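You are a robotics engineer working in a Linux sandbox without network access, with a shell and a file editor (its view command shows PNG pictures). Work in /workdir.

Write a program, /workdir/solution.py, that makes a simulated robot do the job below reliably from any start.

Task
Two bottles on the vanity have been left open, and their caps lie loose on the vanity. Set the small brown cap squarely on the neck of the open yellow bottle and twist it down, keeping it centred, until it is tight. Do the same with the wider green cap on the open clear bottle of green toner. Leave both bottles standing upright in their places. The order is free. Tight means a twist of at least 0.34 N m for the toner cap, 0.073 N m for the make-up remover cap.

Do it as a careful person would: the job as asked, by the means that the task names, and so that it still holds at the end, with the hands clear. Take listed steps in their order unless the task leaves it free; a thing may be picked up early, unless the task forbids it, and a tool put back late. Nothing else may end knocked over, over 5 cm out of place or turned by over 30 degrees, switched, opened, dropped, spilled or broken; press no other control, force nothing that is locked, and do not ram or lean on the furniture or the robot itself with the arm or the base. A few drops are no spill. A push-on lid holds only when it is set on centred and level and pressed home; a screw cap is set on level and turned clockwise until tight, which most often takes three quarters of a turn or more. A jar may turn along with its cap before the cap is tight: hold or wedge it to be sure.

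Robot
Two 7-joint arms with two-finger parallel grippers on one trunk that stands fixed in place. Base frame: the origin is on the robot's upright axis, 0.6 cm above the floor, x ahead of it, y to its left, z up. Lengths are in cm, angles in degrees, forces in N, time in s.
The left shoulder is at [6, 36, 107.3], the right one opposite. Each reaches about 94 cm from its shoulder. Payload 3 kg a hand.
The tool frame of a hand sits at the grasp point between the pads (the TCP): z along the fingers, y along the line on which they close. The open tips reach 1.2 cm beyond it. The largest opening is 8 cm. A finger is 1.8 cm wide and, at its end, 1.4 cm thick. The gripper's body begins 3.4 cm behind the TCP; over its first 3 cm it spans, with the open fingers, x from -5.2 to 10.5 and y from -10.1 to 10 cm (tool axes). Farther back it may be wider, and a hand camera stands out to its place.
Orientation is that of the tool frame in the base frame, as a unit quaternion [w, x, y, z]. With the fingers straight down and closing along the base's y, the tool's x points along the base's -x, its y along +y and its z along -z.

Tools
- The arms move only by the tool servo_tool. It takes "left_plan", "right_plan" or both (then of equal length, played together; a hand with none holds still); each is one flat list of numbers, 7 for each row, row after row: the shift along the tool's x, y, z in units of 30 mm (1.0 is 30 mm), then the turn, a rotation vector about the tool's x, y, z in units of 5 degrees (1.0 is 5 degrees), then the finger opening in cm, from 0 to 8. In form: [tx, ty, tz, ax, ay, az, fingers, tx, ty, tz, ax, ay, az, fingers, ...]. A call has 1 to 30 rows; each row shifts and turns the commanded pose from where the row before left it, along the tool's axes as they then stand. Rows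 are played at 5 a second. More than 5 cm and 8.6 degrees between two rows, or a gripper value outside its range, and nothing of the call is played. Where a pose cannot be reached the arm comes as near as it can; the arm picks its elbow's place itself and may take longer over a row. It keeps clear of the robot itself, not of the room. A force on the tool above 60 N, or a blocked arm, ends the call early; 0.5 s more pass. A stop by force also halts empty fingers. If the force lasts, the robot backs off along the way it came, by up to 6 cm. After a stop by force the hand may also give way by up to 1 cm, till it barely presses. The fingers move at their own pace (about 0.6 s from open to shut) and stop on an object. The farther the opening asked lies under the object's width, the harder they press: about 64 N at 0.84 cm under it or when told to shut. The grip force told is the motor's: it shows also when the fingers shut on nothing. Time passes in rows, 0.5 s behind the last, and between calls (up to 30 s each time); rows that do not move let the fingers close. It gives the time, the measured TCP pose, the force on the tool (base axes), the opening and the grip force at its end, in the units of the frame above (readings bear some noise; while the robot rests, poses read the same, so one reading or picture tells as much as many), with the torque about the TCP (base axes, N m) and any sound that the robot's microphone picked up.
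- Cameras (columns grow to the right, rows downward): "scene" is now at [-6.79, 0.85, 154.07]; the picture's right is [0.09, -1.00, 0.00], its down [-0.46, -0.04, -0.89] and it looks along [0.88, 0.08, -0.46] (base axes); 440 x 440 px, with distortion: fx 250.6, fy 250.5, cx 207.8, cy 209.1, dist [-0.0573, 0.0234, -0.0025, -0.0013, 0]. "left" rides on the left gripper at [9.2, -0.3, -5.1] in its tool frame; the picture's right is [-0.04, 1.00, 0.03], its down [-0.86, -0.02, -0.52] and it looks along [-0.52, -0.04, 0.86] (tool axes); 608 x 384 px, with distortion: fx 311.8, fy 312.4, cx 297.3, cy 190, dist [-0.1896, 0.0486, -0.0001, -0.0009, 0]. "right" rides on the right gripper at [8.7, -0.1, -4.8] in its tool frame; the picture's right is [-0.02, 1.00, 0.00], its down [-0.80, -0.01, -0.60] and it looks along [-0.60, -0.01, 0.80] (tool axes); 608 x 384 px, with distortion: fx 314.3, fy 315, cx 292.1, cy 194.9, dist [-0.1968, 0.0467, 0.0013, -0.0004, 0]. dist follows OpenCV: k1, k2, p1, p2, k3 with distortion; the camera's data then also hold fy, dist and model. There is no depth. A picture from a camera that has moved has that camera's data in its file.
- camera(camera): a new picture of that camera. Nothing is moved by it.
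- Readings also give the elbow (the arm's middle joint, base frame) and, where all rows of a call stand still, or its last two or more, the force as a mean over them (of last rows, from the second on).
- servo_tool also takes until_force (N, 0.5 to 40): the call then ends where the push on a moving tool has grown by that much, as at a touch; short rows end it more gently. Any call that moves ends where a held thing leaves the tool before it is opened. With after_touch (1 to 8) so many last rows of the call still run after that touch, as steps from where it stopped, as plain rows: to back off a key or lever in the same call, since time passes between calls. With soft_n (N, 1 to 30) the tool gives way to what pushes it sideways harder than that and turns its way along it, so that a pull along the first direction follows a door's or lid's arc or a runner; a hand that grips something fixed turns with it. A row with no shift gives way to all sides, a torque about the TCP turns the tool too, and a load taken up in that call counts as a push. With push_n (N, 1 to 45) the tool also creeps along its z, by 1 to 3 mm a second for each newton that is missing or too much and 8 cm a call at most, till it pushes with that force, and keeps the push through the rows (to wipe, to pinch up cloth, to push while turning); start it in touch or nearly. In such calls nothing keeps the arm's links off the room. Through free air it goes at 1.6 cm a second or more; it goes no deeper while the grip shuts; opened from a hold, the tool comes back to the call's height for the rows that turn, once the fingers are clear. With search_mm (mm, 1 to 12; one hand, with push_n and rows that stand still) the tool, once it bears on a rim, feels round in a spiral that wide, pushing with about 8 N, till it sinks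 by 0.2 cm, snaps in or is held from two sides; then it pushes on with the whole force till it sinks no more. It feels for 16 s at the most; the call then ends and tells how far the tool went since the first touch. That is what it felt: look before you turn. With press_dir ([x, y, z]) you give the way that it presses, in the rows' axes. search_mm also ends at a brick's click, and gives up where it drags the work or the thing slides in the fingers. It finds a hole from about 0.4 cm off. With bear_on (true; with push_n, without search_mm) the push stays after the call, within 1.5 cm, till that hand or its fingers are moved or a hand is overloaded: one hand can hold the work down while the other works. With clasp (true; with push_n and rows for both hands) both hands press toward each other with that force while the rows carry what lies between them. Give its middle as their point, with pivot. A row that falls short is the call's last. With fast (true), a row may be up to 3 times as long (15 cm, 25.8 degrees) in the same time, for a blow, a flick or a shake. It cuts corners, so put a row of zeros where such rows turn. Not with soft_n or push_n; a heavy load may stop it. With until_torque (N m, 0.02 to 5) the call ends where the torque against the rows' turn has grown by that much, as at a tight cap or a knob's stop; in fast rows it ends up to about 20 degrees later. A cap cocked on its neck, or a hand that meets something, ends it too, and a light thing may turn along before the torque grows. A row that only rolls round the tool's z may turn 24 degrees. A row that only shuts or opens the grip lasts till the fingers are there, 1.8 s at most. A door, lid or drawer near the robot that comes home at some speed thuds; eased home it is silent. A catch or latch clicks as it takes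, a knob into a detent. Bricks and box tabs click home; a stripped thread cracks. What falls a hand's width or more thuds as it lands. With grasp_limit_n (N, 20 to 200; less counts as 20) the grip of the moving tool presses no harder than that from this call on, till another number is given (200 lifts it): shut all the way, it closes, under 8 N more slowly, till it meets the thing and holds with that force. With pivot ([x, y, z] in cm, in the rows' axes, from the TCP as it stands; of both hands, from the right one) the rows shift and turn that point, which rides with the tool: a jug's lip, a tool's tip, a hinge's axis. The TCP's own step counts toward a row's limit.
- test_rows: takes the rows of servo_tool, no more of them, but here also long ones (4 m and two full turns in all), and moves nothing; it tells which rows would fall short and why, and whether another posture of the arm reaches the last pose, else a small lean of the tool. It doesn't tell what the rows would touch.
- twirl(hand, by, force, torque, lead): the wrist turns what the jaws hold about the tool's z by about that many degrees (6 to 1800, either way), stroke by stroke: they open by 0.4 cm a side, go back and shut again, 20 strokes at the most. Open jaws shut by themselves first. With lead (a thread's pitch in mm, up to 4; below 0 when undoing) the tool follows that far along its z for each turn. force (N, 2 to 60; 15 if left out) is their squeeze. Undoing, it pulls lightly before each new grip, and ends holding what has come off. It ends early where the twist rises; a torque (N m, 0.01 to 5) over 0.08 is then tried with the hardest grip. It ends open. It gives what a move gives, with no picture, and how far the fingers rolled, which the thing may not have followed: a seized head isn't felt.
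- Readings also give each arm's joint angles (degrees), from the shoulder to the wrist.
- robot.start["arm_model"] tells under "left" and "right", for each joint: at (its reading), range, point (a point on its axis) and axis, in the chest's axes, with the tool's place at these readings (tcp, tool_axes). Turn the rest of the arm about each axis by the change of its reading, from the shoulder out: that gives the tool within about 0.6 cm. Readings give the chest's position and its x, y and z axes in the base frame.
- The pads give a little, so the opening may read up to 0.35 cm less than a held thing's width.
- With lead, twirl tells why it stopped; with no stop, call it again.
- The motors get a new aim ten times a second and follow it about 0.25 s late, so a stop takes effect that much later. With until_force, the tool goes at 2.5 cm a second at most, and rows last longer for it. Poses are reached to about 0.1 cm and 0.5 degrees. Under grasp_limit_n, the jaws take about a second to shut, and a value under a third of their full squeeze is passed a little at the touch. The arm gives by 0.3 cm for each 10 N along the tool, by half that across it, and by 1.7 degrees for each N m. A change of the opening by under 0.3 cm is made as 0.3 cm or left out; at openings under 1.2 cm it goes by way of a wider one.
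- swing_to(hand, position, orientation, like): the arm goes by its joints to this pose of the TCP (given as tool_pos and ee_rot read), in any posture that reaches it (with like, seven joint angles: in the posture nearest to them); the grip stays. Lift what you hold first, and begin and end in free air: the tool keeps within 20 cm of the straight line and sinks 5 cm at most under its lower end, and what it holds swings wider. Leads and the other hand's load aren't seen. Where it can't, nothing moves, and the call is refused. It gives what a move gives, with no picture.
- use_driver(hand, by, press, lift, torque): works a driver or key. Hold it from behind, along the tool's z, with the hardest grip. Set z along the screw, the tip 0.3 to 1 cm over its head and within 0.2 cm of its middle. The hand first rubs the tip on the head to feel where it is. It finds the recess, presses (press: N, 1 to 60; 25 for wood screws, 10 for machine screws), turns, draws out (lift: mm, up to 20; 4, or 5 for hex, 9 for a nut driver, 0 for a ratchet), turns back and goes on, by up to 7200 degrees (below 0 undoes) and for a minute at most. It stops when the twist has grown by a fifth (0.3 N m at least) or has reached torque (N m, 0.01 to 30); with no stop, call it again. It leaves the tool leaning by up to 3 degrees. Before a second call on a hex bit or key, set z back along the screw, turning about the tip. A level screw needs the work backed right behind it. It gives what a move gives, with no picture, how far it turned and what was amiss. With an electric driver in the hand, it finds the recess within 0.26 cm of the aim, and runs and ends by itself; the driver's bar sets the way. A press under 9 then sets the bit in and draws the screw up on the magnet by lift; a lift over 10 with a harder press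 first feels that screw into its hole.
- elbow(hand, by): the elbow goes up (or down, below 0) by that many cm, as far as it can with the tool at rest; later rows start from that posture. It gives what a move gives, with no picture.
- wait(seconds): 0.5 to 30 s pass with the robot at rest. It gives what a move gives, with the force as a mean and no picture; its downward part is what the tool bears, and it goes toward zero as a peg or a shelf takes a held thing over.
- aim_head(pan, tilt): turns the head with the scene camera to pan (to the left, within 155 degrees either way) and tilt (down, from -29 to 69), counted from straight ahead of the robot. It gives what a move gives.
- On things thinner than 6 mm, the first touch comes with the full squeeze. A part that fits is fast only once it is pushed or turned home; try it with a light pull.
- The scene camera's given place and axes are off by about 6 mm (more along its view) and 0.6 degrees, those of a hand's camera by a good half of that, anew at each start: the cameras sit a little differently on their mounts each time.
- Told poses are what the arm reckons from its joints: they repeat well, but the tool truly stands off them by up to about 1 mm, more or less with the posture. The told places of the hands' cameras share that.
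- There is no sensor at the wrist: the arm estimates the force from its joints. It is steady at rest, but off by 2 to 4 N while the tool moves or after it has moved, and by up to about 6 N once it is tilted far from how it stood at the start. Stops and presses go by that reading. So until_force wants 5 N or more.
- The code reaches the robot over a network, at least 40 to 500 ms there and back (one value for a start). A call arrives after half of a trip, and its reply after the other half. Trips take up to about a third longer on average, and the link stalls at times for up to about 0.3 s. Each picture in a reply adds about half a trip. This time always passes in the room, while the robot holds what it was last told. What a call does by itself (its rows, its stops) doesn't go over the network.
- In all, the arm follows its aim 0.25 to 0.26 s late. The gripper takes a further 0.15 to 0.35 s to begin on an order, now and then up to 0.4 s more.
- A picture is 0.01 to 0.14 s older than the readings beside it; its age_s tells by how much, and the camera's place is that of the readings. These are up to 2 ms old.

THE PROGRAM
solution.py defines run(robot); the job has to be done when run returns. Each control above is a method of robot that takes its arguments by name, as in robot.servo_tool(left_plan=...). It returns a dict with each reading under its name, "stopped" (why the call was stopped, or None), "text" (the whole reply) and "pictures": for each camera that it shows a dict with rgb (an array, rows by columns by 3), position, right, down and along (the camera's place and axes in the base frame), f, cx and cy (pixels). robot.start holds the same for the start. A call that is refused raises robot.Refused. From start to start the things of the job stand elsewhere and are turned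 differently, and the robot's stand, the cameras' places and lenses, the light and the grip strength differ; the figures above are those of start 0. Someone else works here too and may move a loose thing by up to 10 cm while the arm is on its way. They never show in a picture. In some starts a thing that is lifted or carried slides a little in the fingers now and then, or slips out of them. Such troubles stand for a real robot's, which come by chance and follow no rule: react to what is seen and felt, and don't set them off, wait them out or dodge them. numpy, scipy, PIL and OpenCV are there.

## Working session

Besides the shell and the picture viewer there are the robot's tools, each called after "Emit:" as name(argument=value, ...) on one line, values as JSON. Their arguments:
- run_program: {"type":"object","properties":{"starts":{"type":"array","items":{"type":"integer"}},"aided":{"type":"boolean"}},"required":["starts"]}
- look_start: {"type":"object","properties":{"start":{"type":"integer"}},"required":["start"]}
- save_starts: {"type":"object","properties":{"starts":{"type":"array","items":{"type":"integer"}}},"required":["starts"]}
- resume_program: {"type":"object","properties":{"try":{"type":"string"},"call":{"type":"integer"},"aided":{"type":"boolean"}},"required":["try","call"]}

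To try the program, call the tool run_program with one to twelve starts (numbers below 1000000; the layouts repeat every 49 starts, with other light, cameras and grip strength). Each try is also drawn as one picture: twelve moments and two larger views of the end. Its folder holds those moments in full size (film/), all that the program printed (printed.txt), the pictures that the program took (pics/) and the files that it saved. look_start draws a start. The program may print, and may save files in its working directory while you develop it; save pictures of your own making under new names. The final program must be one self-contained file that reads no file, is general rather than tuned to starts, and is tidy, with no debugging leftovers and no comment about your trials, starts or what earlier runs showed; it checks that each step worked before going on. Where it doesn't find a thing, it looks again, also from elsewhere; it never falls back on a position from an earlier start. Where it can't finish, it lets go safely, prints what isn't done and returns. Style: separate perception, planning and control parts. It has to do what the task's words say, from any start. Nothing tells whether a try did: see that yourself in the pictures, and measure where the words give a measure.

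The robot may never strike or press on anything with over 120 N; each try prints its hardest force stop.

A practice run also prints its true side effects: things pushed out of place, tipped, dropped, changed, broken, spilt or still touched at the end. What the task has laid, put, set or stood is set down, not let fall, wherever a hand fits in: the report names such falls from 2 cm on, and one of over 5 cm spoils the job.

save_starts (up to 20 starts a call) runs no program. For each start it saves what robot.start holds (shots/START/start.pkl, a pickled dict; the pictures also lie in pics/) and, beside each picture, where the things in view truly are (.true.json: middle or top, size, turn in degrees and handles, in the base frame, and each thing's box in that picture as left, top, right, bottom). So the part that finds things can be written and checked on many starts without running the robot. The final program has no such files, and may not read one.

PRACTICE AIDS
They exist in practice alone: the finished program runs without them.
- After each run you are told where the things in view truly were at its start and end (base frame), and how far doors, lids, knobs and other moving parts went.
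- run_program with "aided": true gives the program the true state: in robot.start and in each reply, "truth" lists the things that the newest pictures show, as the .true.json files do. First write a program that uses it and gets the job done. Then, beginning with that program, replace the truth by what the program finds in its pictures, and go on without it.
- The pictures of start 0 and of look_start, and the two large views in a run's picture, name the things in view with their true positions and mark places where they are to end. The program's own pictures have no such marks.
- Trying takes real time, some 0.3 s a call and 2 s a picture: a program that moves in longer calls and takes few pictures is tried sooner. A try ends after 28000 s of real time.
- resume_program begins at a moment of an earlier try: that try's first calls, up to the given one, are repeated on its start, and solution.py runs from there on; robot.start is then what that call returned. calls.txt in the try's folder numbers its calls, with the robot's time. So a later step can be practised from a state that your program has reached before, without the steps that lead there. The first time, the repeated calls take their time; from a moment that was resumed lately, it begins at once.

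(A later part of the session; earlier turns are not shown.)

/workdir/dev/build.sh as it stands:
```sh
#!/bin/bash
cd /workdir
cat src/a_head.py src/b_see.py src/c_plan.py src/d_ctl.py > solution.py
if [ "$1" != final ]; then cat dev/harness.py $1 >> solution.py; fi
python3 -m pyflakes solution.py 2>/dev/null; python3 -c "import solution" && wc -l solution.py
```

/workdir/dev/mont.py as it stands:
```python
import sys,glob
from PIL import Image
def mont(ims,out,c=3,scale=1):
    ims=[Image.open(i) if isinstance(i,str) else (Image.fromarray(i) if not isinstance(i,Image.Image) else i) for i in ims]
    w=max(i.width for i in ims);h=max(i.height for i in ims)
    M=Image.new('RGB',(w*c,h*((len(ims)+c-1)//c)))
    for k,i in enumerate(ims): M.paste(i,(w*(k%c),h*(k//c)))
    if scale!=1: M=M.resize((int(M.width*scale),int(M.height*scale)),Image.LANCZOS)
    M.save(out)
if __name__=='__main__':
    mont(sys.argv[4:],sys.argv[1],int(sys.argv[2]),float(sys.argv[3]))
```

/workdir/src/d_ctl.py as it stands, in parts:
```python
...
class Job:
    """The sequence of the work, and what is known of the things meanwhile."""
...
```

View /workdir/dev/a.png

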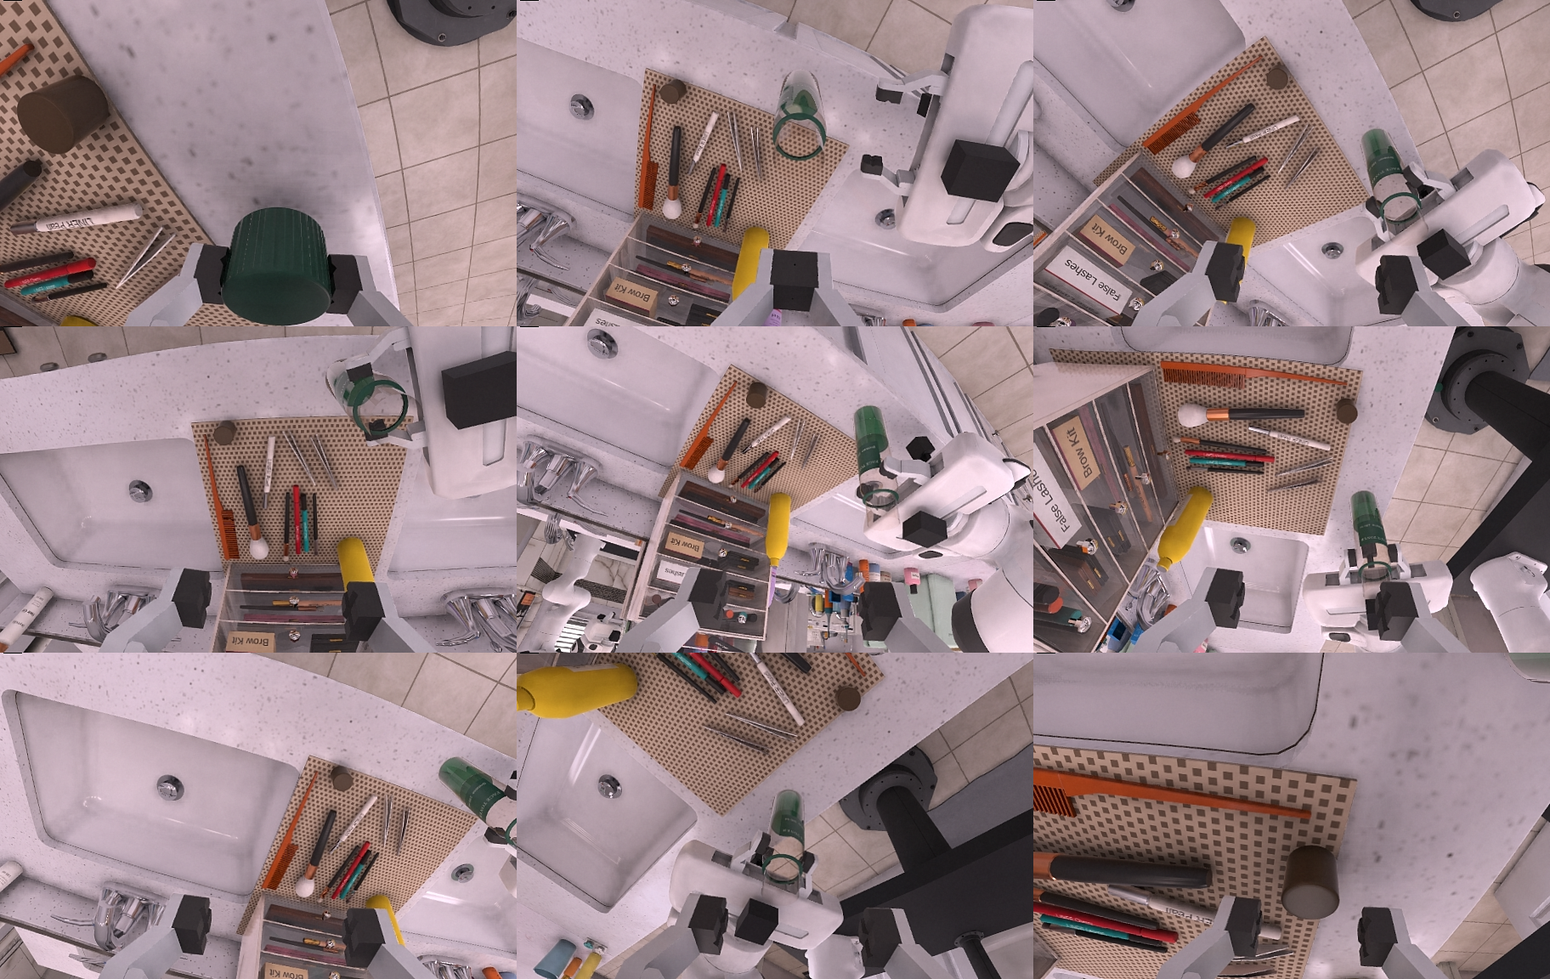

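```bash
cd /workdir; python3 dev/mont.py dev/a.png 3 0.8 runs/012_start14/film/02_53s.png runs/012_start14/film/03_78s.png runs/012_start14/film/11_567s.png; grep -i "toner cap" -l runs/012_start14/pics/*.json | tail -3; cat > dev/x_floor.py <<'EOF'
def _run(robot):
    j=Job(robot)
    for pan,tilt in((0,69),(70,69),(-70,69),(150,65)):
        robot.aim_head(pan=pan,tilt=tilt); r=robot.camera(camera='scene')
        print([(t['name'],t['centre'],t['tilt']) for t in r['truth'] if 'toner cap' in t['name']])
def _run(robot):
    for i in range(10):
        r=robot.camera(camera='right')
        print(r['t'],[(t['name'],t['centre'],t['tilt']) for t in r['truth'] if 'toner cap' in t['name']])
EOF
dev/build.sh dev/x_floor.py
```

```text
1143 solution.py
```

Emit:
resume_program(try="012_start14", call=48, aided=true)

```text
start 14: the program crashed; ended at 72 s after 1 calls; force stops 0; side effects: toner/cap on the floor; toner is still touched; picture: runs/013_start14/film.png
truly, at the start (base frame, cm): make-up remover bottle middle [84.3, 17.6, 93.0], turned 74.0 degrees; toner bottle middle [72.1, 18.2, 93.8], turned 10.0 degrees; make-up remover cap middle [65.3, -2.1, 86.6], turned -85.0 degrees; lipstick cap middle [94.0, 1.7, 119.2], turned -115.0 degrees; mascara middle [94.8, -0.3, 120.0], turned -85.0 degrees; lipstick cap middle [94.3, 3.9, 119.2], turned -115.0 degrees; lipstick cap middle [93.8, 6.0, 119.2], turned -115.0 degrees; lipstick middle [93.8, 6.0, 117.5], turned -115.0 degrees; toner cap middle [58.9, 6.0, 86.7], turned -89.0 degrees; eye pencil middle [71.5, 3.4, 85.9], turned -3.0 degrees; false lashes box middle [93.9, 3.8, 105.1], turned -85.0 degrees; eye cream tube middle [93.5, 10.0, 118.8], turned -97.0 degrees; lip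 gloss middle [97.1, 0.4, 109.9], turned 5.0 degrees; lash serum bottle middle [98.0, 2.0, 119.9], turned -115.0 degrees; mascara middle [96.9, 2.7, 109.9], turned 5.0 degrees; tweezers arm middle [68.8, 7.5, 85.9], turned to -0.0 degrees (shut 0.0, open 5.0)
truly, at the end (base frame, cm): make-up remover bottle middle [84.3, 17.6, 93.0], turned 74.0 degrees; toner bottle middle [72.2, 18.2, 93.9], turned 10.0 degrees; tweezers middle [69.2, 11.3, 85.9], turned -151.0 degrees; tweezers arm middle [69.5, 10.9, 85.9], turned to -0.0 degrees (shut 0.0, open 5.0); tweezers middle [68.6, 7.9, 85.9], turned -149.0 degrees; lip brush middle [80.4, 11.2, 85.8], turned 9.0 degrees; tweezers arm middle [68.8, 7.5, 85.9], turned to -0.0 degrees (shut 0.0, open 5.0); eye pencil middle [80.0, 9.5, 85.8], turned -171.0 degrees; make-up remover cap middle [65.3, -2.1, 86.6], turned -85.0 degrees; lip pencil middle [79.7, 8.2, 85.9], turned -173.0 degrees; eyeshadow brush middle [81.2, 6.7, 85.9], turned 3.0 degrees; eye pencil middle [71.5, 3.4, 85.9], turned -3.0 degrees; woven vinyl mat middle [84.2, 9.1, 85.3], turned -85.0 degrees; lip pencil middle [90.6, 11.7, 92.7], turned -84.0 degrees; powder brush middle [78.3, 1.2, 86.9], turned 11.0 degrees; powder compact middle [93.9, 15.0, 98.3], turned -85.0 degrees
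truly, parts that move: tweezers arm turns from 0 (shut) to 5 (open) degrees: -0 at the start, -0 to -0 on the way, -0 at the end; tweezers arm turns from 0 (shut) to 5 (open) degrees: -0 at the start, -0 to -0 on the way, -0 at the end; tweezers arm turns from 0 (shut) to 5 (open) degrees: -0 at the start, -0 to -0 on the way, -0 at the end; blush compact lid turns from 0 (shut) to 125 (open) degrees: -0 at the start, -0 to -0 on the way, -0 at the end; organiser small upper drawer slides from 0 (shut) to 110 (open) mm: 0.1 at the start, 0.1 to 0.1 on the way, 0.1 at the end; blush compact lid turns from 0 (shut) to 125 (open) degrees: -0 at the start, -0 to -0 on the way, -0 at the end; blush compact lid turns from 0 (shut) to 125 (open) degrees: -0 at the start, -0 to -0 on the way, -0 at the end; powder compact lid turns from 0 (shut) to 125 (open) degrees: -0 at the start, -0 to -0 on the way, -0 at the end
Traceback (most recent call last):
  File "solution.py", line 1131, in run
    try: _run(_Proxy(robot))
         ~~~~^^^^^^^^^^^^^^^
  File "solution.py", line 1143, in _run
    print(r['t'],[(t['name'],t['centre'],t['tilt']) for t in r['truth'] if 'toner cap' in t['name']])
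          ~^^^^^
KeyError: 't'
```

```bash
cd /workdir; ls; ls dev src; wc -l src/*; cat src/a_head.py
```

```text
dev
pics
runs
shots
solution.py
src
start0
dev:
a.png
b.png
base.py
build.sh
cam.py
data.py
harness.py
kin.py
lg.py
m_left.png
m_right.png
m_scene.png
mont.py
proto.py
see.py
slips.py
t1.py
t2.py
t3.py
t4.py
tr.py
x_floor.py

src:
a_head.py
b_see.py
c_plan.py
d_ctl.py
  139 src/a_head.py
  305 src/b_see.py
  158 src/c_plan.py
  467 src/d_ctl.py
 1069 total
"""Screws the loose caps onto the toner bottle and the make-up remover bottle.

The bottles stand too far back to be capped from above, so the left hand brings each one to
the bare strip of counter before the mat and holds it there, while the right hand sets the cap
on and twists it tight. The left hand then returns the bottle to its place.

Lengths are in cm, angles in degrees, forces in N; all poses are in the robot's base frame.
"""
from dataclasses import dataclass, field, replace
from itertools import product

import cv2
import numpy as np
from scipy.ndimage import map_coordinates
from scipy.spatial.transform import Rotation

UP = np.array([0.0, 0.0, 1.0])


# ======================================================================================
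# Geometry and the things of the job
# ======================================================================================

def unit(v):
    return v / np.maximum(np.linalg.norm(v, axis=-1, keepdims=True), 1e-9)


def ramp(x, low, high):
    return np.clip((x - low) / (high - low), 0.0, 1.0)


def direction(heading):
    return np.array([np.cos(np.radians(heading)), np.sin(np.radians(heading)), 0.0])


def at_height(point, z):
    return np.array([point[0], point[1], z])


def flat_distance(a, b):
    return np.linalg.norm((a - b)[..., :2], axis=-1)


def attitude(heading, dip=90.0):
    """Tool axes with the fingers dipping below the level toward a heading, the camera below them."""
    turn = Rotation.from_euler("ZY", [heading, dip - 90.0], degrees=True)
    return turn.as_matrix() @ np.diag([-1.0, 1.0, -1.0])


def grid(low, high, step):
    """Points that fill a box, indexed along its three sides."""
    ticks = [np.linspace(a, b, int(round((b - a) / step)) + 1) for a, b in zip(low, high)]
    return np.stack(np.meshgrid(*ticks, indexing="ij"), axis=-1)


@dataclass(frozen=True)
class Part:
    """A convex, evenly coloured body of revolution, given as (height, radius) pairs."""
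    colour: str
    profile: tuple
    blur: float = 1.0       # how uncertain its outline is, against that of an opaque part


@dataclass(frozen=True)
class Shape:
    name: str
    radius: float
    height: float
    parts: tuple            # the most conspicuous part comes first
    telltale: int           # the part whose outline identifies the shape ...
    proof: float            # ... and the share of that outline that has to be seen


YELLOW_BODY = Part("yellow", ((0.0, 2.03), (0.3, 2.17), (10.0, 2.17), (10.8, 2.14), (12.1, 1.9), (13.5, 1.18)))
YELLOW_NECK = Part("yellow", ((13.6, 0.82), (14.45, 0.82), (15.15, 0.66)))
YELLOW_MOUTH = Part("grey", ((15.2, 0.61),))
TONER_LIQUID = Part("green", ((0.25, 1.93), (5.7, 1.93)), blur=5.0)
TONER_RING = Part("green line", ((13.63, 1.95), (13.87, 1.98)))
TONER_RING_AND_CAP = Part("green line", ((13.63, 1.95), (17.0, 1.99), (17.2, 1.8)))

GREEN_CAP = Shape("green cap", 2.0, 3.0, (Part("green", ((0.0, 1.99), (2.8, 1.99), (3.0, 1.8))),), 0, 0.72)
BROWN_CAP = Shape("brown cap", 1.25, 2.4, (Part("brown", ((0.0, 1.23), (2.28, 1.23), (2.4, 1.12))),), 0, 0.62)
REMOVER = Shape("yellow bottle", 2.2, 15.2, (YELLOW_BODY, YELLOW_NECK, YELLOW_MOUTH), 0, 0.5)
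TONER = Shape("toner bottle", 2.15, 16.8, (TONER_LIQUID, TONER_RING), 1, 0.4)
CAPPED_REMOVER = replace(REMOVER, height=16.4, parts=(YELLOW_BODY,))
CAPPED_TONER = replace(TONER, height=17.3, parts=(TONER_LIQUID, TONER_RING_AND_CAP))
SHAPES = (GREEN_CAP, REMOVER, TONER, BROWN_CAP)


@dataclass(frozen=True)
class Task:
    bottle: Shape
    cap: Shape
    capped: Shape
    waist: float            # height at which the bottle is gripped, just under its shoulder
    seat: float             # how far the cap sinks over the mouth before the thread bears it
    torque: float           # N m; well over what counts as tight, since the reading is coarse


TASKS = (Task(TONER, GREEN_CAP, CAPPED_TONER, waist=11.4, seat=2.3, torque=0.55),
         Task(REMOVER, BROWN_CAP, CAPPED_REMOVER, waist=10.0, seat=1.0, torque=0.25))


@dataclass(frozen=True)
class Thing:
    """A shape in the room: the middle of its underside, and the level part of its axis."""
    shape: Shape
    foot: np.ndarray
    lean: np.ndarray = field(default_factory=lambda: np.zeros(2))

    @property
    def axes(self):
        return Rotation.from_rotvec([-self.lean[1], self.lean[0], 0.0]).as_matrix()

    @property
    def tilt(self):
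        return np.degrees(np.linalg.norm(self.lean))

    def point(self, height):
        return self.foot + self.axes[:, 2] * height


@dataclass(frozen=True)
class Bench:
    """The vanity's frame: from the middle of the mat's front edge inward, to the left and up."""
    origin: np.ndarray
    yaw: float

    @property
    def axes(self):
        return np.array([direction(self.yaw), direction(self.yaw + 90), UP])

    def to_base(self, points):
        return self.origin + np.asarray(points, float) @ self.axes

    def from_base(self, points):
        return (points - self.origin) @ self.axes.T
```

```bash
cd /workdir; cat src/b_see.py
```

```text
# ======================================================================================
# Perception
# ======================================================================================

def colour_cast(rgb):
    """Log red/green and blue/green of the commonest bright colour, which in this room is white."""
    pixels = cv2.blur(rgb, (3, 3))[::3, ::3].reshape(-1, 3) + 1.0
    pixels = pixels[pixels.max(axis=1) < 250]
    pixels = pixels[pixels.sum(axis=1) >= np.median(pixels.sum(axis=1))]
    chroma = np.log(pixels[:, [0, 2]] / pixels[:, [1]])
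    counts, edges, _ = np.histogram2d(*chroma.T, 100, [[-0.5, 0.5]] * 2)
    peak = np.unravel_index(cv2.GaussianBlur(counts, (0, 0), 1.5).argmax(), counts.shape)
    return edges[list(peak)] + 0.005


def sample(image, pixels):
    return map_coordinates(image, [pixels[..., 1], pixels[..., 0]], order=1, mode="nearest")


class View:
    """One white-balanced picture with its camera model."""

    def __init__(self, camera, picture, cast):
        self.camera = camera
        self.position = np.array(picture["position"], float)
        axes = np.array([picture["right"], picture["down"], picture["along"]], float)
        left, _, right = np.linalg.svd(axes)
        self.axes = left @ right
        self.focal = np.array([picture["f"], picture.get("fy", picture["f"])])
        self.centre = np.array([picture["cx"], picture["cy"]])
        self.distortion = np.array(picture.get("dist", np.zeros(5)), float)
        rgb = (picture["rgb"] + 1.0) / np.exp([cast[0], 0.0, cast[1]])
        self.rgb = (rgb / np.percentile(rgb[..., 1], 75)).astype(np.float32)
        self.masks = {}

    def project(self, points, mount):
        """Pixels of points; mount corrects the camera's place and turn, in its own axes."""
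        local = (points - self.position) @ self.axes.T
        local = local + mount[:3] + np.cross(mount[3:], local)
        depth = np.maximum(local[..., 2], 1e-3)
        x, y = np.clip(local[..., 0] / depth, -3, 3), np.clip(local[..., 1] / depth, -3, 3)
        k1, k2, p1, p2, k3 = self.distortion
        r2 = x * x + y * y
        radial = 1 + r2 * (k1 + r2 * (k2 + r2 * k3))
        column = x * radial + 2 * p1 * x * y + p2 * (r2 + 2 * x * x)
        row = y * radial + p1 * (r2 + 2 * y * y) + 2 * p2 * x * y
        return np.stack([column, row], axis=-1) * self.focal + self.centre

    def shows(self, pixels):
        size = np.array(self.rgb.shape[1::-1])
        return np.all((pixels > 3) & (pixels < size - 4), axis=-1)

    def mask(self, colour):
        """How much each pixel looks like the named colour, from 0 to 1."""
        if colour not in self.masks:
            rgb = cv2.GaussianBlur(self.rgb, (0, 0), 2.5 if colour == "tan" else 0.9)
            level = rgb[..., 1]
            red, blue = np.log(rgb[..., 0] / level), np.log(rgb[..., 2] / level)
            if colour == "green":
                mask = ramp(-red, 0.06, 0.18) * ramp(-blue, -0.04, 0.03)
            elif colour == "green line":
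                darker = cv2.morphologyEx(level, cv2.MORPH_BLACKHAT, np.ones((7, 7)))
                mask = np.maximum(self.mask("green"), ramp(darker, 0.04, 0.2) * ramp(-red, 0.0, 0.05))
            elif colour == "yellow":
                mask = ramp(-blue, 0.33, 0.6) * ramp(abs(red - 0.12), 0.3, 0.2)
            elif colour == "grey":
                mask = ramp(-blue, 0.5, 0.2)
            elif colour == "brown":
                mask = ramp(level, 0.58, 0.44) * ramp(red - blue, 0.1, 0.22) * ramp(red, 0.55, 0.42)
                mask *= ramp(red, 0.0, 0.06)
            elif colour == "tan":
                mask = ramp(red - blue, 0.08, 0.17) * ramp(red - blue, 0.6, 0.45)
            else:
                mask = ramp(np.hypot(red, blue), 0.12, 0.07) * ramp(level, 0.5, 0.65)
            self.masks[colour] = mask
        return self.masks[colour]


def surface_points(part):
    angles = np.linspace(0, 2 * np.pi, 72, endpoint=False)
    return np.array([(r * np.cos(a), r * np.sin(a), h) for h, r in part.profile for a in angles])


def outline(points, pixels, count=64):
    """Evenly spaced points on the silhouette of a convex body, and its outward normals there."""
    loop = cv2.convexHull(pixels.astype(np.float32), returnPoints=False)[:, 0]
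    loop = np.append(loop, loop[0])
    sides = np.diff(pixels[loop], axis=0)
    along = np.append(0, np.cumsum(np.linalg.norm(sides, axis=1)))
    marks = (np.arange(count) + 0.5) / count * along[-1]
    tangents = unit(sides[np.maximum(np.searchsorted(along, marks) - 1, 0)])
    rim = np.stack([np.interp(marks, along, points[loop, i]) for i in range(3)], axis=1)
    return rim, tangents[:, ::-1] * [1, -1]


def nearest_edges(view, colour, pixels, normals, reach):
    """Where the colour ends along each normal, and whether it does so within reach pixels."""
    step, side = 0.5, 3
    offsets = np.arange(-reach - side * step, reach + (side + 0.5) * step, step)
    tangents = normals[:, ::-1] * [1, -1]
    grid = (pixels[:, None, None] + normals[:, None, None] * offsets[:, None, None]
            + tangents[:, None, None] * np.array([-1.0, 0.0, 1.0])[:, None])
    rgb = np.stack([sample(view.rgb[..., i], grid).mean(axis=2) for i in range(3)], axis=-1)
    mask = sample(view.mask(colour), grid).mean(axis=2)
    slope = np.linalg.norm(np.gradient(cv2.GaussianBlur(rgb, (5, 1), 1.0), axis=1), axis=-1)
    drop = np.maximum(mask[:, :-2 * side] - mask[:, 2 * side:], 0)
    score = slope[:, side:-side] * np.sqrt(drop) * (1 - 0.4 * (offsets[side:-side] / reach) ** 2)
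    rows, best = np.arange(len(pixels))[:, None], score.argmax(axis=1)[:, None]
    window = best + side + np.arange(-2, 3)
    weights = slope[rows, window] ** 4 + 1e-12
    shift = (weights * offsets[window]).sum(axis=1) / weights.sum(axis=1)
    return pixels + normals * shift[:, None], drop[rows, best][:, 0] > 0.2


class Vision:
    """Finds things by colour and fits their outlines over several views.

    The fits also refine how the hand cameras sit on their mounts and how large the things are.
    """
    CAMERAS = ("left", "right")
    NAMES = tuple(shape.name for shape in SHAPES)
    MAT_HALF_WIDTH = 14.0

    def __init__(self):
        mount = [0.25, 0.25, 0.35] + [np.radians(0.35)] * 3
        spread = np.array(mount * len(self.CAMERAS) + [0.02, 0.02] * len(self.NAMES))
        self.state = np.zeros(len(spread))
        self.information = np.diag(spread ** -2.0)
        self.casts = {camera: [] for camera in self.CAMERAS}

    def view(self, camera, picture):
        self.casts[camera].append(colour_cast(picture["rgb"]))
        return View(camera, picture, np.median(self.casts[camera], axis=0))

    def project(self, view, points):
        return view.project(points, self.state[self._mount_slots(view)])

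    def top(self, thing):
        """The middle of a cap's top, or of a bottle's mouth."""
        return thing.point(thing.shape.height * (1 + self.state[self._size_slots(thing.shape)[1]]))

    def find(self, shape, views, feet, witnesses):
        """Searches a grid of feet for the shape, which so many views must show. Else None."""
        spread = (1.0, 1.0, 0.15 + np.ptp(feet[..., 2]))
        best, best_support = None, shape.proof
        for candidate in self._candidates(shape, feet.reshape(-1, 3), views):
            (thing,), (support,) = self._fit([candidate], views, spread)
            if np.sort(support)[-witnesses:].mean() > best_support:
                best, best_support = thing, np.sort(support)[-witnesses:].mean()
        return best

    def measure(self, guess, views, spread, lean=0.0, learn=True):
        """The exact pose of a thing expected at guess, or None if no view shows it there.

        spread and lean tell how far its foot and its axis may be off.
        """
        (thing,), (support,) = self._fit([guess], views, spread, lean)
        if support.max() < 0.8 * guess.shape.proof:
            return None
        witnesses = [view for view, share in zip(views, support) if share > 0.5 * guess.shape.proof]
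        return self._fit([guess], witnesses, spread, lean, begin=[thing], learn=learn)[0][0]

    def calibrate(self, things, views):
        """Fits things that have been found, and the camera's mount, all at once."""
        return self._fit(things, views, (1.0, 1.0, 1.0), learn=True)[0]

    def find_bench(self, views, centre):
        """The front edge of the tan mat, on the level of centre and within 30 cm of it. Else None."""
        patch = grid([-3, -17, 0], [8, 17, 0], 0.5)[:, :, 0]
        on_mat = (patch[..., 0] > 0) & (abs(patch[..., 1]) < self.MAT_HALF_WIDTH)
        pattern = np.where(on_mat, 1 / on_mat.sum(), -1 / (~on_mat).sum()).astype(np.float32)
        area = grid([-30, -45, 0], [20, 45, 0], 0.5)[:, :, 0]
        best, best_score = None, 0.55
        for yaw in range(-20, 21):
            frame = Bench(centre, yaw)
            tan = self._cover("tan", frame.to_base(area), views).mean(axis=0).filled(0)
            scores = cv2.matchTemplate(tan.astype(np.float32), pattern, cv2.TM_CCORR)
            if scores.max() > best_score:
                corner = area[np.unravel_index(scores.argmax(), scores.shape)]
                best, best_score = Bench(frame.to_base(corner - patch[0, 0]), yaw), scores.max()
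        return best

    def find_clutter(self, views, bench, things):
        """Points of the mat and the front strip on which something other than the things lies."""
        area = grid([-7, -32, 0], [20, 20, 0], 0.5).reshape(-1, 3)
        points = bench.to_base(area)
        inward = np.minimum(area[:, 0], self.MAT_HALF_WIDTH - abs(area[:, 1]))
        tan, white = (self._cover(colour, points, views).max(axis=0).filled(1) for colour in ("tan", "white"))
        covered = ((inward > 1) & (tan < 0.6)) | ((area[:, 0] < -1) & (white < 0.4))
        for thing in things:
            covered &= flat_distance(points, thing.foot) > thing.shape.radius + 1
        return points[covered]

    def stripe(self, bottle, view):
        """The bottle's colour up the side that faces the camera, millimetre by millimetre."""
        toward = view.position - bottle.foot
        facing = np.degrees(np.arctan2(toward[1], toward[0]))
        around = np.array([direction(facing + angle) for angle in range(-45, 46, 5)]) * bottle.shape.radius
        points = bottle.foot + around + np.arange(3.5, 9.5, 0.1)[:, None, None] * UP
        return sample(view.mask(bottle.shape.parts[0].colour), self.project(view, points)).mean(axis=1)

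    @staticmethod
    def slide(before, after):
        """How far down a bottle has slid between two of its stripes."""
        misfits = [abs(after[:len(after) - n] - before[n:]).mean() + 0.002 * n for n in range(30)]
        return 0.1 * np.argmin(misfits)

    def _mount_slots(self, view):
        return 6 * self.CAMERAS.index(view.camera) + np.arange(6)

    def _size_slots(self, shape):
        return 6 * len(self.CAMERAS) + 2 * self.NAMES.index(shape.name) + np.arange(2)

    def _cover(self, colour, points, views):
        """A colour's mask at the points, view by view; masked where a view doesn't show them."""
        pixels = [self.project(view, points) for view in views]
        return np.ma.array([sample(view.mask(colour), at) for view, at in zip(views, pixels)],
                           mask=[~view.shows(at) for view, at in zip(views, pixels)])

    def _candidates(self, shape, feet, views, count=5):
        """The distinct feet at which the views best show the shape's colour, and none around it."""
        part, r = shape.parts[0], shape.radius
        low, high = part.profile[0][0], part.profile[-1][0]
        levels = low + (high - low) * np.array([0.12, 0.5, 0.88])
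        inside = [(side * 0.5 * r, 0, h) for h in levels for side in (-1, 1)]
        outside = [(side * (r + 0.8), 0, h) for h in levels[::2] for side in (-1, 1)]
        outside += [(0, r + 0.6, low - 0.6), (0, -r - 0.6, high + 0.6)]
        total, seen = np.zeros(len(feet)), np.zeros(len(feet))
        for view in views:
            toward = unit((view.position - feet) * [1, 1, 0])
            frames = np.stack([np.cross(toward, UP), toward, np.broadcast_to(UP, feet.shape)], axis=1)
            pixels = self.project(view, feet[:, None] + np.array(inside + outside) @ frames)
            within, around = np.split(sample(view.mask(part.colour), pixels), [len(inside)], axis=1)
            shown = view.shows(pixels[:, :len(inside)]).mean(axis=1) > 0.6
            total += shown * (within.mean(axis=1) - around.mean(axis=1))
            seen += shown
        scores = total / (seen + 0.5)
        for _ in range(count):
            if scores.max() < 0.15:
                return
            foot = feet[scores.argmax()]
            scores[np.linalg.norm(feet - foot, axis=1) < 2 * r] = 0
            yield Thing(shape, foot)

    @staticmethod
    def _pixels(view, shape, points, values):
        mount, (wider, taller), foot, lean = np.split(values, [6, 8, 11])
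        scaled = points * [1 + wider, 1 + wider, 1 + taller]
        return view.project(foot + scaled @ Thing(shape, foot, lean).axes.T, mount)

    def _match(self, view, shape, part, values, reach):
        """Compares a part's outline with the edges within reach (cm) of it.

        Returns the weighted Jacobian, the weighted misses and the share of the outline that fits.
        """
        points = surface_points(part)
        pixels = self._pixels(view, shape, points, values)
        if view.shows(pixels).mean() < 0.2:
            return np.zeros((0, len(values))), np.zeros(0), 0.0
        scale = view.focal[0] / np.linalg.norm(values[8:11] + points.mean(axis=0) - view.position)
        span = max(2.5, round(reach * scale))
        rim, normals = outline(points, pixels)
        pixels = self._pixels(view, shape, rim, values)
        edges, found = nearest_edges(view, part.colour, pixels, normals, span)
        found &= view.shows(pixels)
        misses = ((edges - pixels) * normals).sum(axis=1)
        jacobian = np.stack([((self._pixels(view, shape, rim, values + nudge) - pixels) * normals).sum(axis=1)
                             for nudge in 1e-5 * np.eye(len(values))], axis=1) / 1e-5
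        weights = found / np.sqrt(1 + (4 * misses / span) ** 2) / part.blur / (0.7 + 0.04 * scale)
        fitting = found & (abs(misses) < 0.5 + 0.06 * scale)
        return jacobian * weights[:, None], misses * weights, fitting.mean()

    def _fit(self, things, views, spread, lean=0.0, begin=None, learn=False):
        """Moves the things till their outlines match the views, by robust least squares.

        Returns them and, for each thing and view, the share of its outline that the view confirms.
        """
        def stacked(poses):
            return np.concatenate([self.state] + [np.append(t.foot, t.lean) for t in poses])

        shared = len(self.state)
        prior, values = stacked(things), stacked(begin or things)
        freedom = np.tile([*spread] + [np.radians(lean) + 1e-4] * 2, len(things))
        stiffness = np.diag(np.append(np.zeros(shared), freedom ** -2.0))
        stiffness[:shared, :shared] = self.information
        support = np.zeros((len(things), len(views)))
        for reach in (0.2, 0.12, 0.12) if begin else (1.1, 0.8, 0.5, 0.3, 0.2, 0.12, 0.12):
            normal, gradient = stiffness.copy(), stiffness @ (prior - values)
            for (i, thing), (j, view) in product(enumerate(things), enumerate(views)):
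                slots = np.concatenate([self._mount_slots(view), self._size_slots(thing.shape),
                                        shared + 5 * i + np.arange(5)])
                for k, part in enumerate(thing.shape.parts):
                    jacobian, misses, share = self._match(view, thing.shape, part, values[slots], reach)
                    normal[np.ix_(slots, slots)] += jacobian.T @ jacobian
                    gradient[slots] += jacobian.T @ misses
                    if k == thing.shape.telltale:
                        support[i, j] = share
            values += np.linalg.solve(normal, gradient)
        if learn:
            self.state = values[:shared]
            self.information = np.linalg.inv(np.linalg.inv(normal)[:shared, :shared])
        poses = values[shared:].reshape(-1, 5)
        return [Thing(t.shape, pose[:3], pose[3:]) for t, pose in zip(things, poses)], support
```

```bash
cd /workdir; cat src/c_plan.py
```

```text
# ======================================================================================
# Planning
# ======================================================================================

RIGHT_SHOULDER = np.array([6.0, -36.0, 107.3])
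RIGHT_REACH = 74.5          # from the shoulder to a point 21 cm behind the TCP
STRIP = -4.0                # middle of the bare strip before the mat, in the bench's frame
LIFT = 2.6                  # bottles are carried low, but over the things that lie flat
STAND_OFF = 7.0             # from here the left hand looks at a bottle and goes straight in
OVER_BOTTLES = 25.0         # height over the counter at which the right hand clears all
LEFT_OVER_BOTTLES = 30.0    # the same for the left hand, whose camera hangs under it
BOTTLE_OPENING = 5.5
CAP_PLAY = 1.6              # by this much the fingers open wider than a cap
TWIST_HEADING = 145.0       # strokes from here keep the right fingers beside the left hand
STROKE = 60.0

# Where the right hand looks from: (position, heading, dip), first in the base frame, then the bench's.
FIRST_LOOKS = (((55, 0, 122), 0, 90), ((60, -14, 122), 60, 90), ((50, 6, 121), -20, 80),
               ((48, -12, 124), 20, 80), ((58, -25, 124), 45, 80))
SURVEY_LOOKS = (((-5, 6, 28), -20, 90), ((-10, -11, 28), 40, 65), ((6, -11, 28), 100, 85))
SEARCH_LOOKS = (((-1, -6, 27), 60, 90), ((0, -2, 27), 0, 90), *SURVEY_LOOKS,
                ((0, -18, 27), 20, 90), ((2, -2, 27), 140, 90), ((-3, 8, 27), 50, 80))
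RIGHT_REST = ((-6, -36, 30), 70, 70)


@dataclass(frozen=True)
class Pose:
    position: np.ndarray
    axes: np.ndarray

    def shifted(self, offset):
        return Pose(self.position + offset, self.axes)

    def at_height(self, z):
        return Pose(at_height(self.position, z), self.axes)

    def backed_off(self, distance):
        """Level, against the way that the fingers point."""
        return self.shifted(-distance * unit(self.axes[:, 2] * [1, 1, 0]))


LEFT_REST = Pose(np.array([55.0, 34.0, 118.0]), attitude(-65, 10))
LEFT_POSTURE = [0, 0, 0, 130, 110, 70, -130]    # leaves the wrist room for all grips from the side


def look_pose(bench, place, heading, dip):
    return Pose(bench.to_base(place), attitude(heading, dip))


def hand_boxes(opening):
    """Low and high corners of boxes round the tips, fingers, body, camera and wrist, in tool axes."""
    tip, knuckle = opening / 2 + 1.4, opening / 2 + 3.0
    return np.array([[[-0.9, -tip, -1.2], [0.9, tip, 1.2]],
                     [[-1.2, -knuckle, -3.4], [1.2, knuckle, -1.2]],
                     [[-3.2, -10.1, -11.0], [3.2, 10.1, -3.4]],
                     [[-5.2, -2.3, -9.0], [12.0, 2.3, -3.4]],
                     [[-6.0, -6.0, -26.0], [6.0, 6.0, -11.0]]])


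def clearance(pose, opening, balls):
    """The least distance between a hand and balls, given as rows of centre and radius."""
    local = ((balls[:, :3] - pose.position) @ pose.axes)[:, None]
    low, high = hand_boxes(opening).transpose(1, 0, 2)
    distances = np.linalg.norm(local - np.clip(local, low, high), axis=-1).min(axis=1)
    return (distances - balls[:, 3]).min(initial=np.inf)


def as_balls(points, radius):
    return np.column_stack([points, np.full(len(points), radius)])


def thing_balls(things):
    balls = [np.zeros((0, 4))]
    for thing in things:
        r = thing.shape.radius
        heights = np.linspace(0.4 * r, thing.shape.height - 0.6 * r, 12)
        balls.append(as_balls(thing.point(heights[:, None]), r))
    return np.concatenate(balls)


def hand_balls(pose, opening):
    local = np.concatenate([grid(low, high, 1.5).reshape(-1, 3) for low, high in hand_boxes(opening)])
    return as_balls(pose.position + local @ pose.axes.T, 1.0)


def right_reaches(pose):
    return np.linalg.norm(pose.position - 21.0 * pose.axes[:, 2] - RIGHT_SHOULDER) < RIGHT_REACH


def plan_cap_grip(cap, top, balls, clutter):
    """A grip from above that clears the balls and, if it can, the clutter too. Else None."""
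    opening = 2 * cap.shape.radius + CAP_PLAY
    low_balls = as_balls(clutter + 0.7 * UP, 0.3)
    best, best_merit = None, -np.inf
    for dip, heading in product((90, 75), range(-20, 151, 10)):
        grip = Pose(top - 0.75 * UP, attitude(heading, dip))
        room = min(clearance(grip.shifted(rise * UP), opening, balls) for rise in range(0, 21, 2))
        merit = (min(room, 3.0) + 2 * min(clearance(grip, opening, low_balls), 1.0)
                 - 0.003 * abs(heading - 60) - 0.3 * (90 - dip))
        if room > 0.5 and right_reaches(grip) and merit > best_merit:
            best, best_merit = grip, merit
    return best


def plan_bottle_grip(bench, foot, waist, camera_reach, swerve=0.0):
    """The left hand's grip from the side, dipped just enough for its camera to clear the counter.

    At the back of the mat it comes more from the front, to keep a finger off what stands behind.
    """
    heading = np.interp(bench.from_base(foot)[0], [11, 16], [-65, -55]) + swerve
    dips = np.radians(np.arange(10, 40, 0.5))
    drops = camera_reach * np.cos(dips) - 6.6 * np.sin(dips)
    dip = np.degrees(dips[np.argmax(drops < waist - 0.8)])
    return Pose(foot + waist * UP, attitude(np.clip(heading, -90, -50), dip))


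def plan_spot(bench, lefts, things, clutter, room):
    """The first of the spots along the strip that is bare and has room, else the roomiest."""
    def merit(spot):
        bare = flat_distance(clutter, spot).min(initial=np.inf) > 2.8
        return bare, min([room] + [flat_distance(thing.foot, spot) for thing in things])

    return max((bench.to_base([STRIP, left, 0]) for left in lefts), key=merit)


def plan_work_spot(bench, things, clutter):
    """Where a bottle is capped: as near its own place as the right hand comfortably reaches."""
    lefts = [left for left in range(5, -16, -1)
             if flat_distance(bench.to_base([STRIP, left, 0]), RIGHT_SHOULDER) < RIGHT_REACH - 2]
    return plan_spot(bench, lefts or [-15], things, clutter, room=9.0)


def plan_route(bench, start, goal, stride=5.0):
    """Short stages from start to goal: straight in or out over the mat, sideways only on the strip."""
    corners = [start, goal]
    (front, _, _), (back, lane, _) = sorted(bench.from_base(np.array(corners)).tolist())
    if back - front > 4:
        corners.insert(1, bench.to_base([front + 2, lane, 0]))
    stages = []
    for a, b in zip(corners, corners[1:]):
        stages.extend(np.linspace(a, b, int(flat_distance(a, b) // stride) + 2)[1:])
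    return stages


def in_the_way(thing, route):
    """Whether a bottle carried along the route, or the camera trailing it, passes over the thing."""
    track = np.concatenate([route, np.array(route) - 6.5 * direction(-65)])
    return flat_distance(track, thing.foot).min() < thing.shape.radius + 3.6


def level_cap_pose(hand_pose, cap, foot, heading):
    """The pose at which a cap that the hand holds as it does now stands level on foot."""
    offset, axis = (cap.foot - hand_pose.position) @ hand_pose.axes, cap.axes[:, 2] @ hand_pose.axes
    upright = attitude(heading)
    axes = Rotation.align_vectors([UP], [upright @ axis])[0].as_matrix() @ upright
    return Pose(foot - axes @ offset, axes)
```

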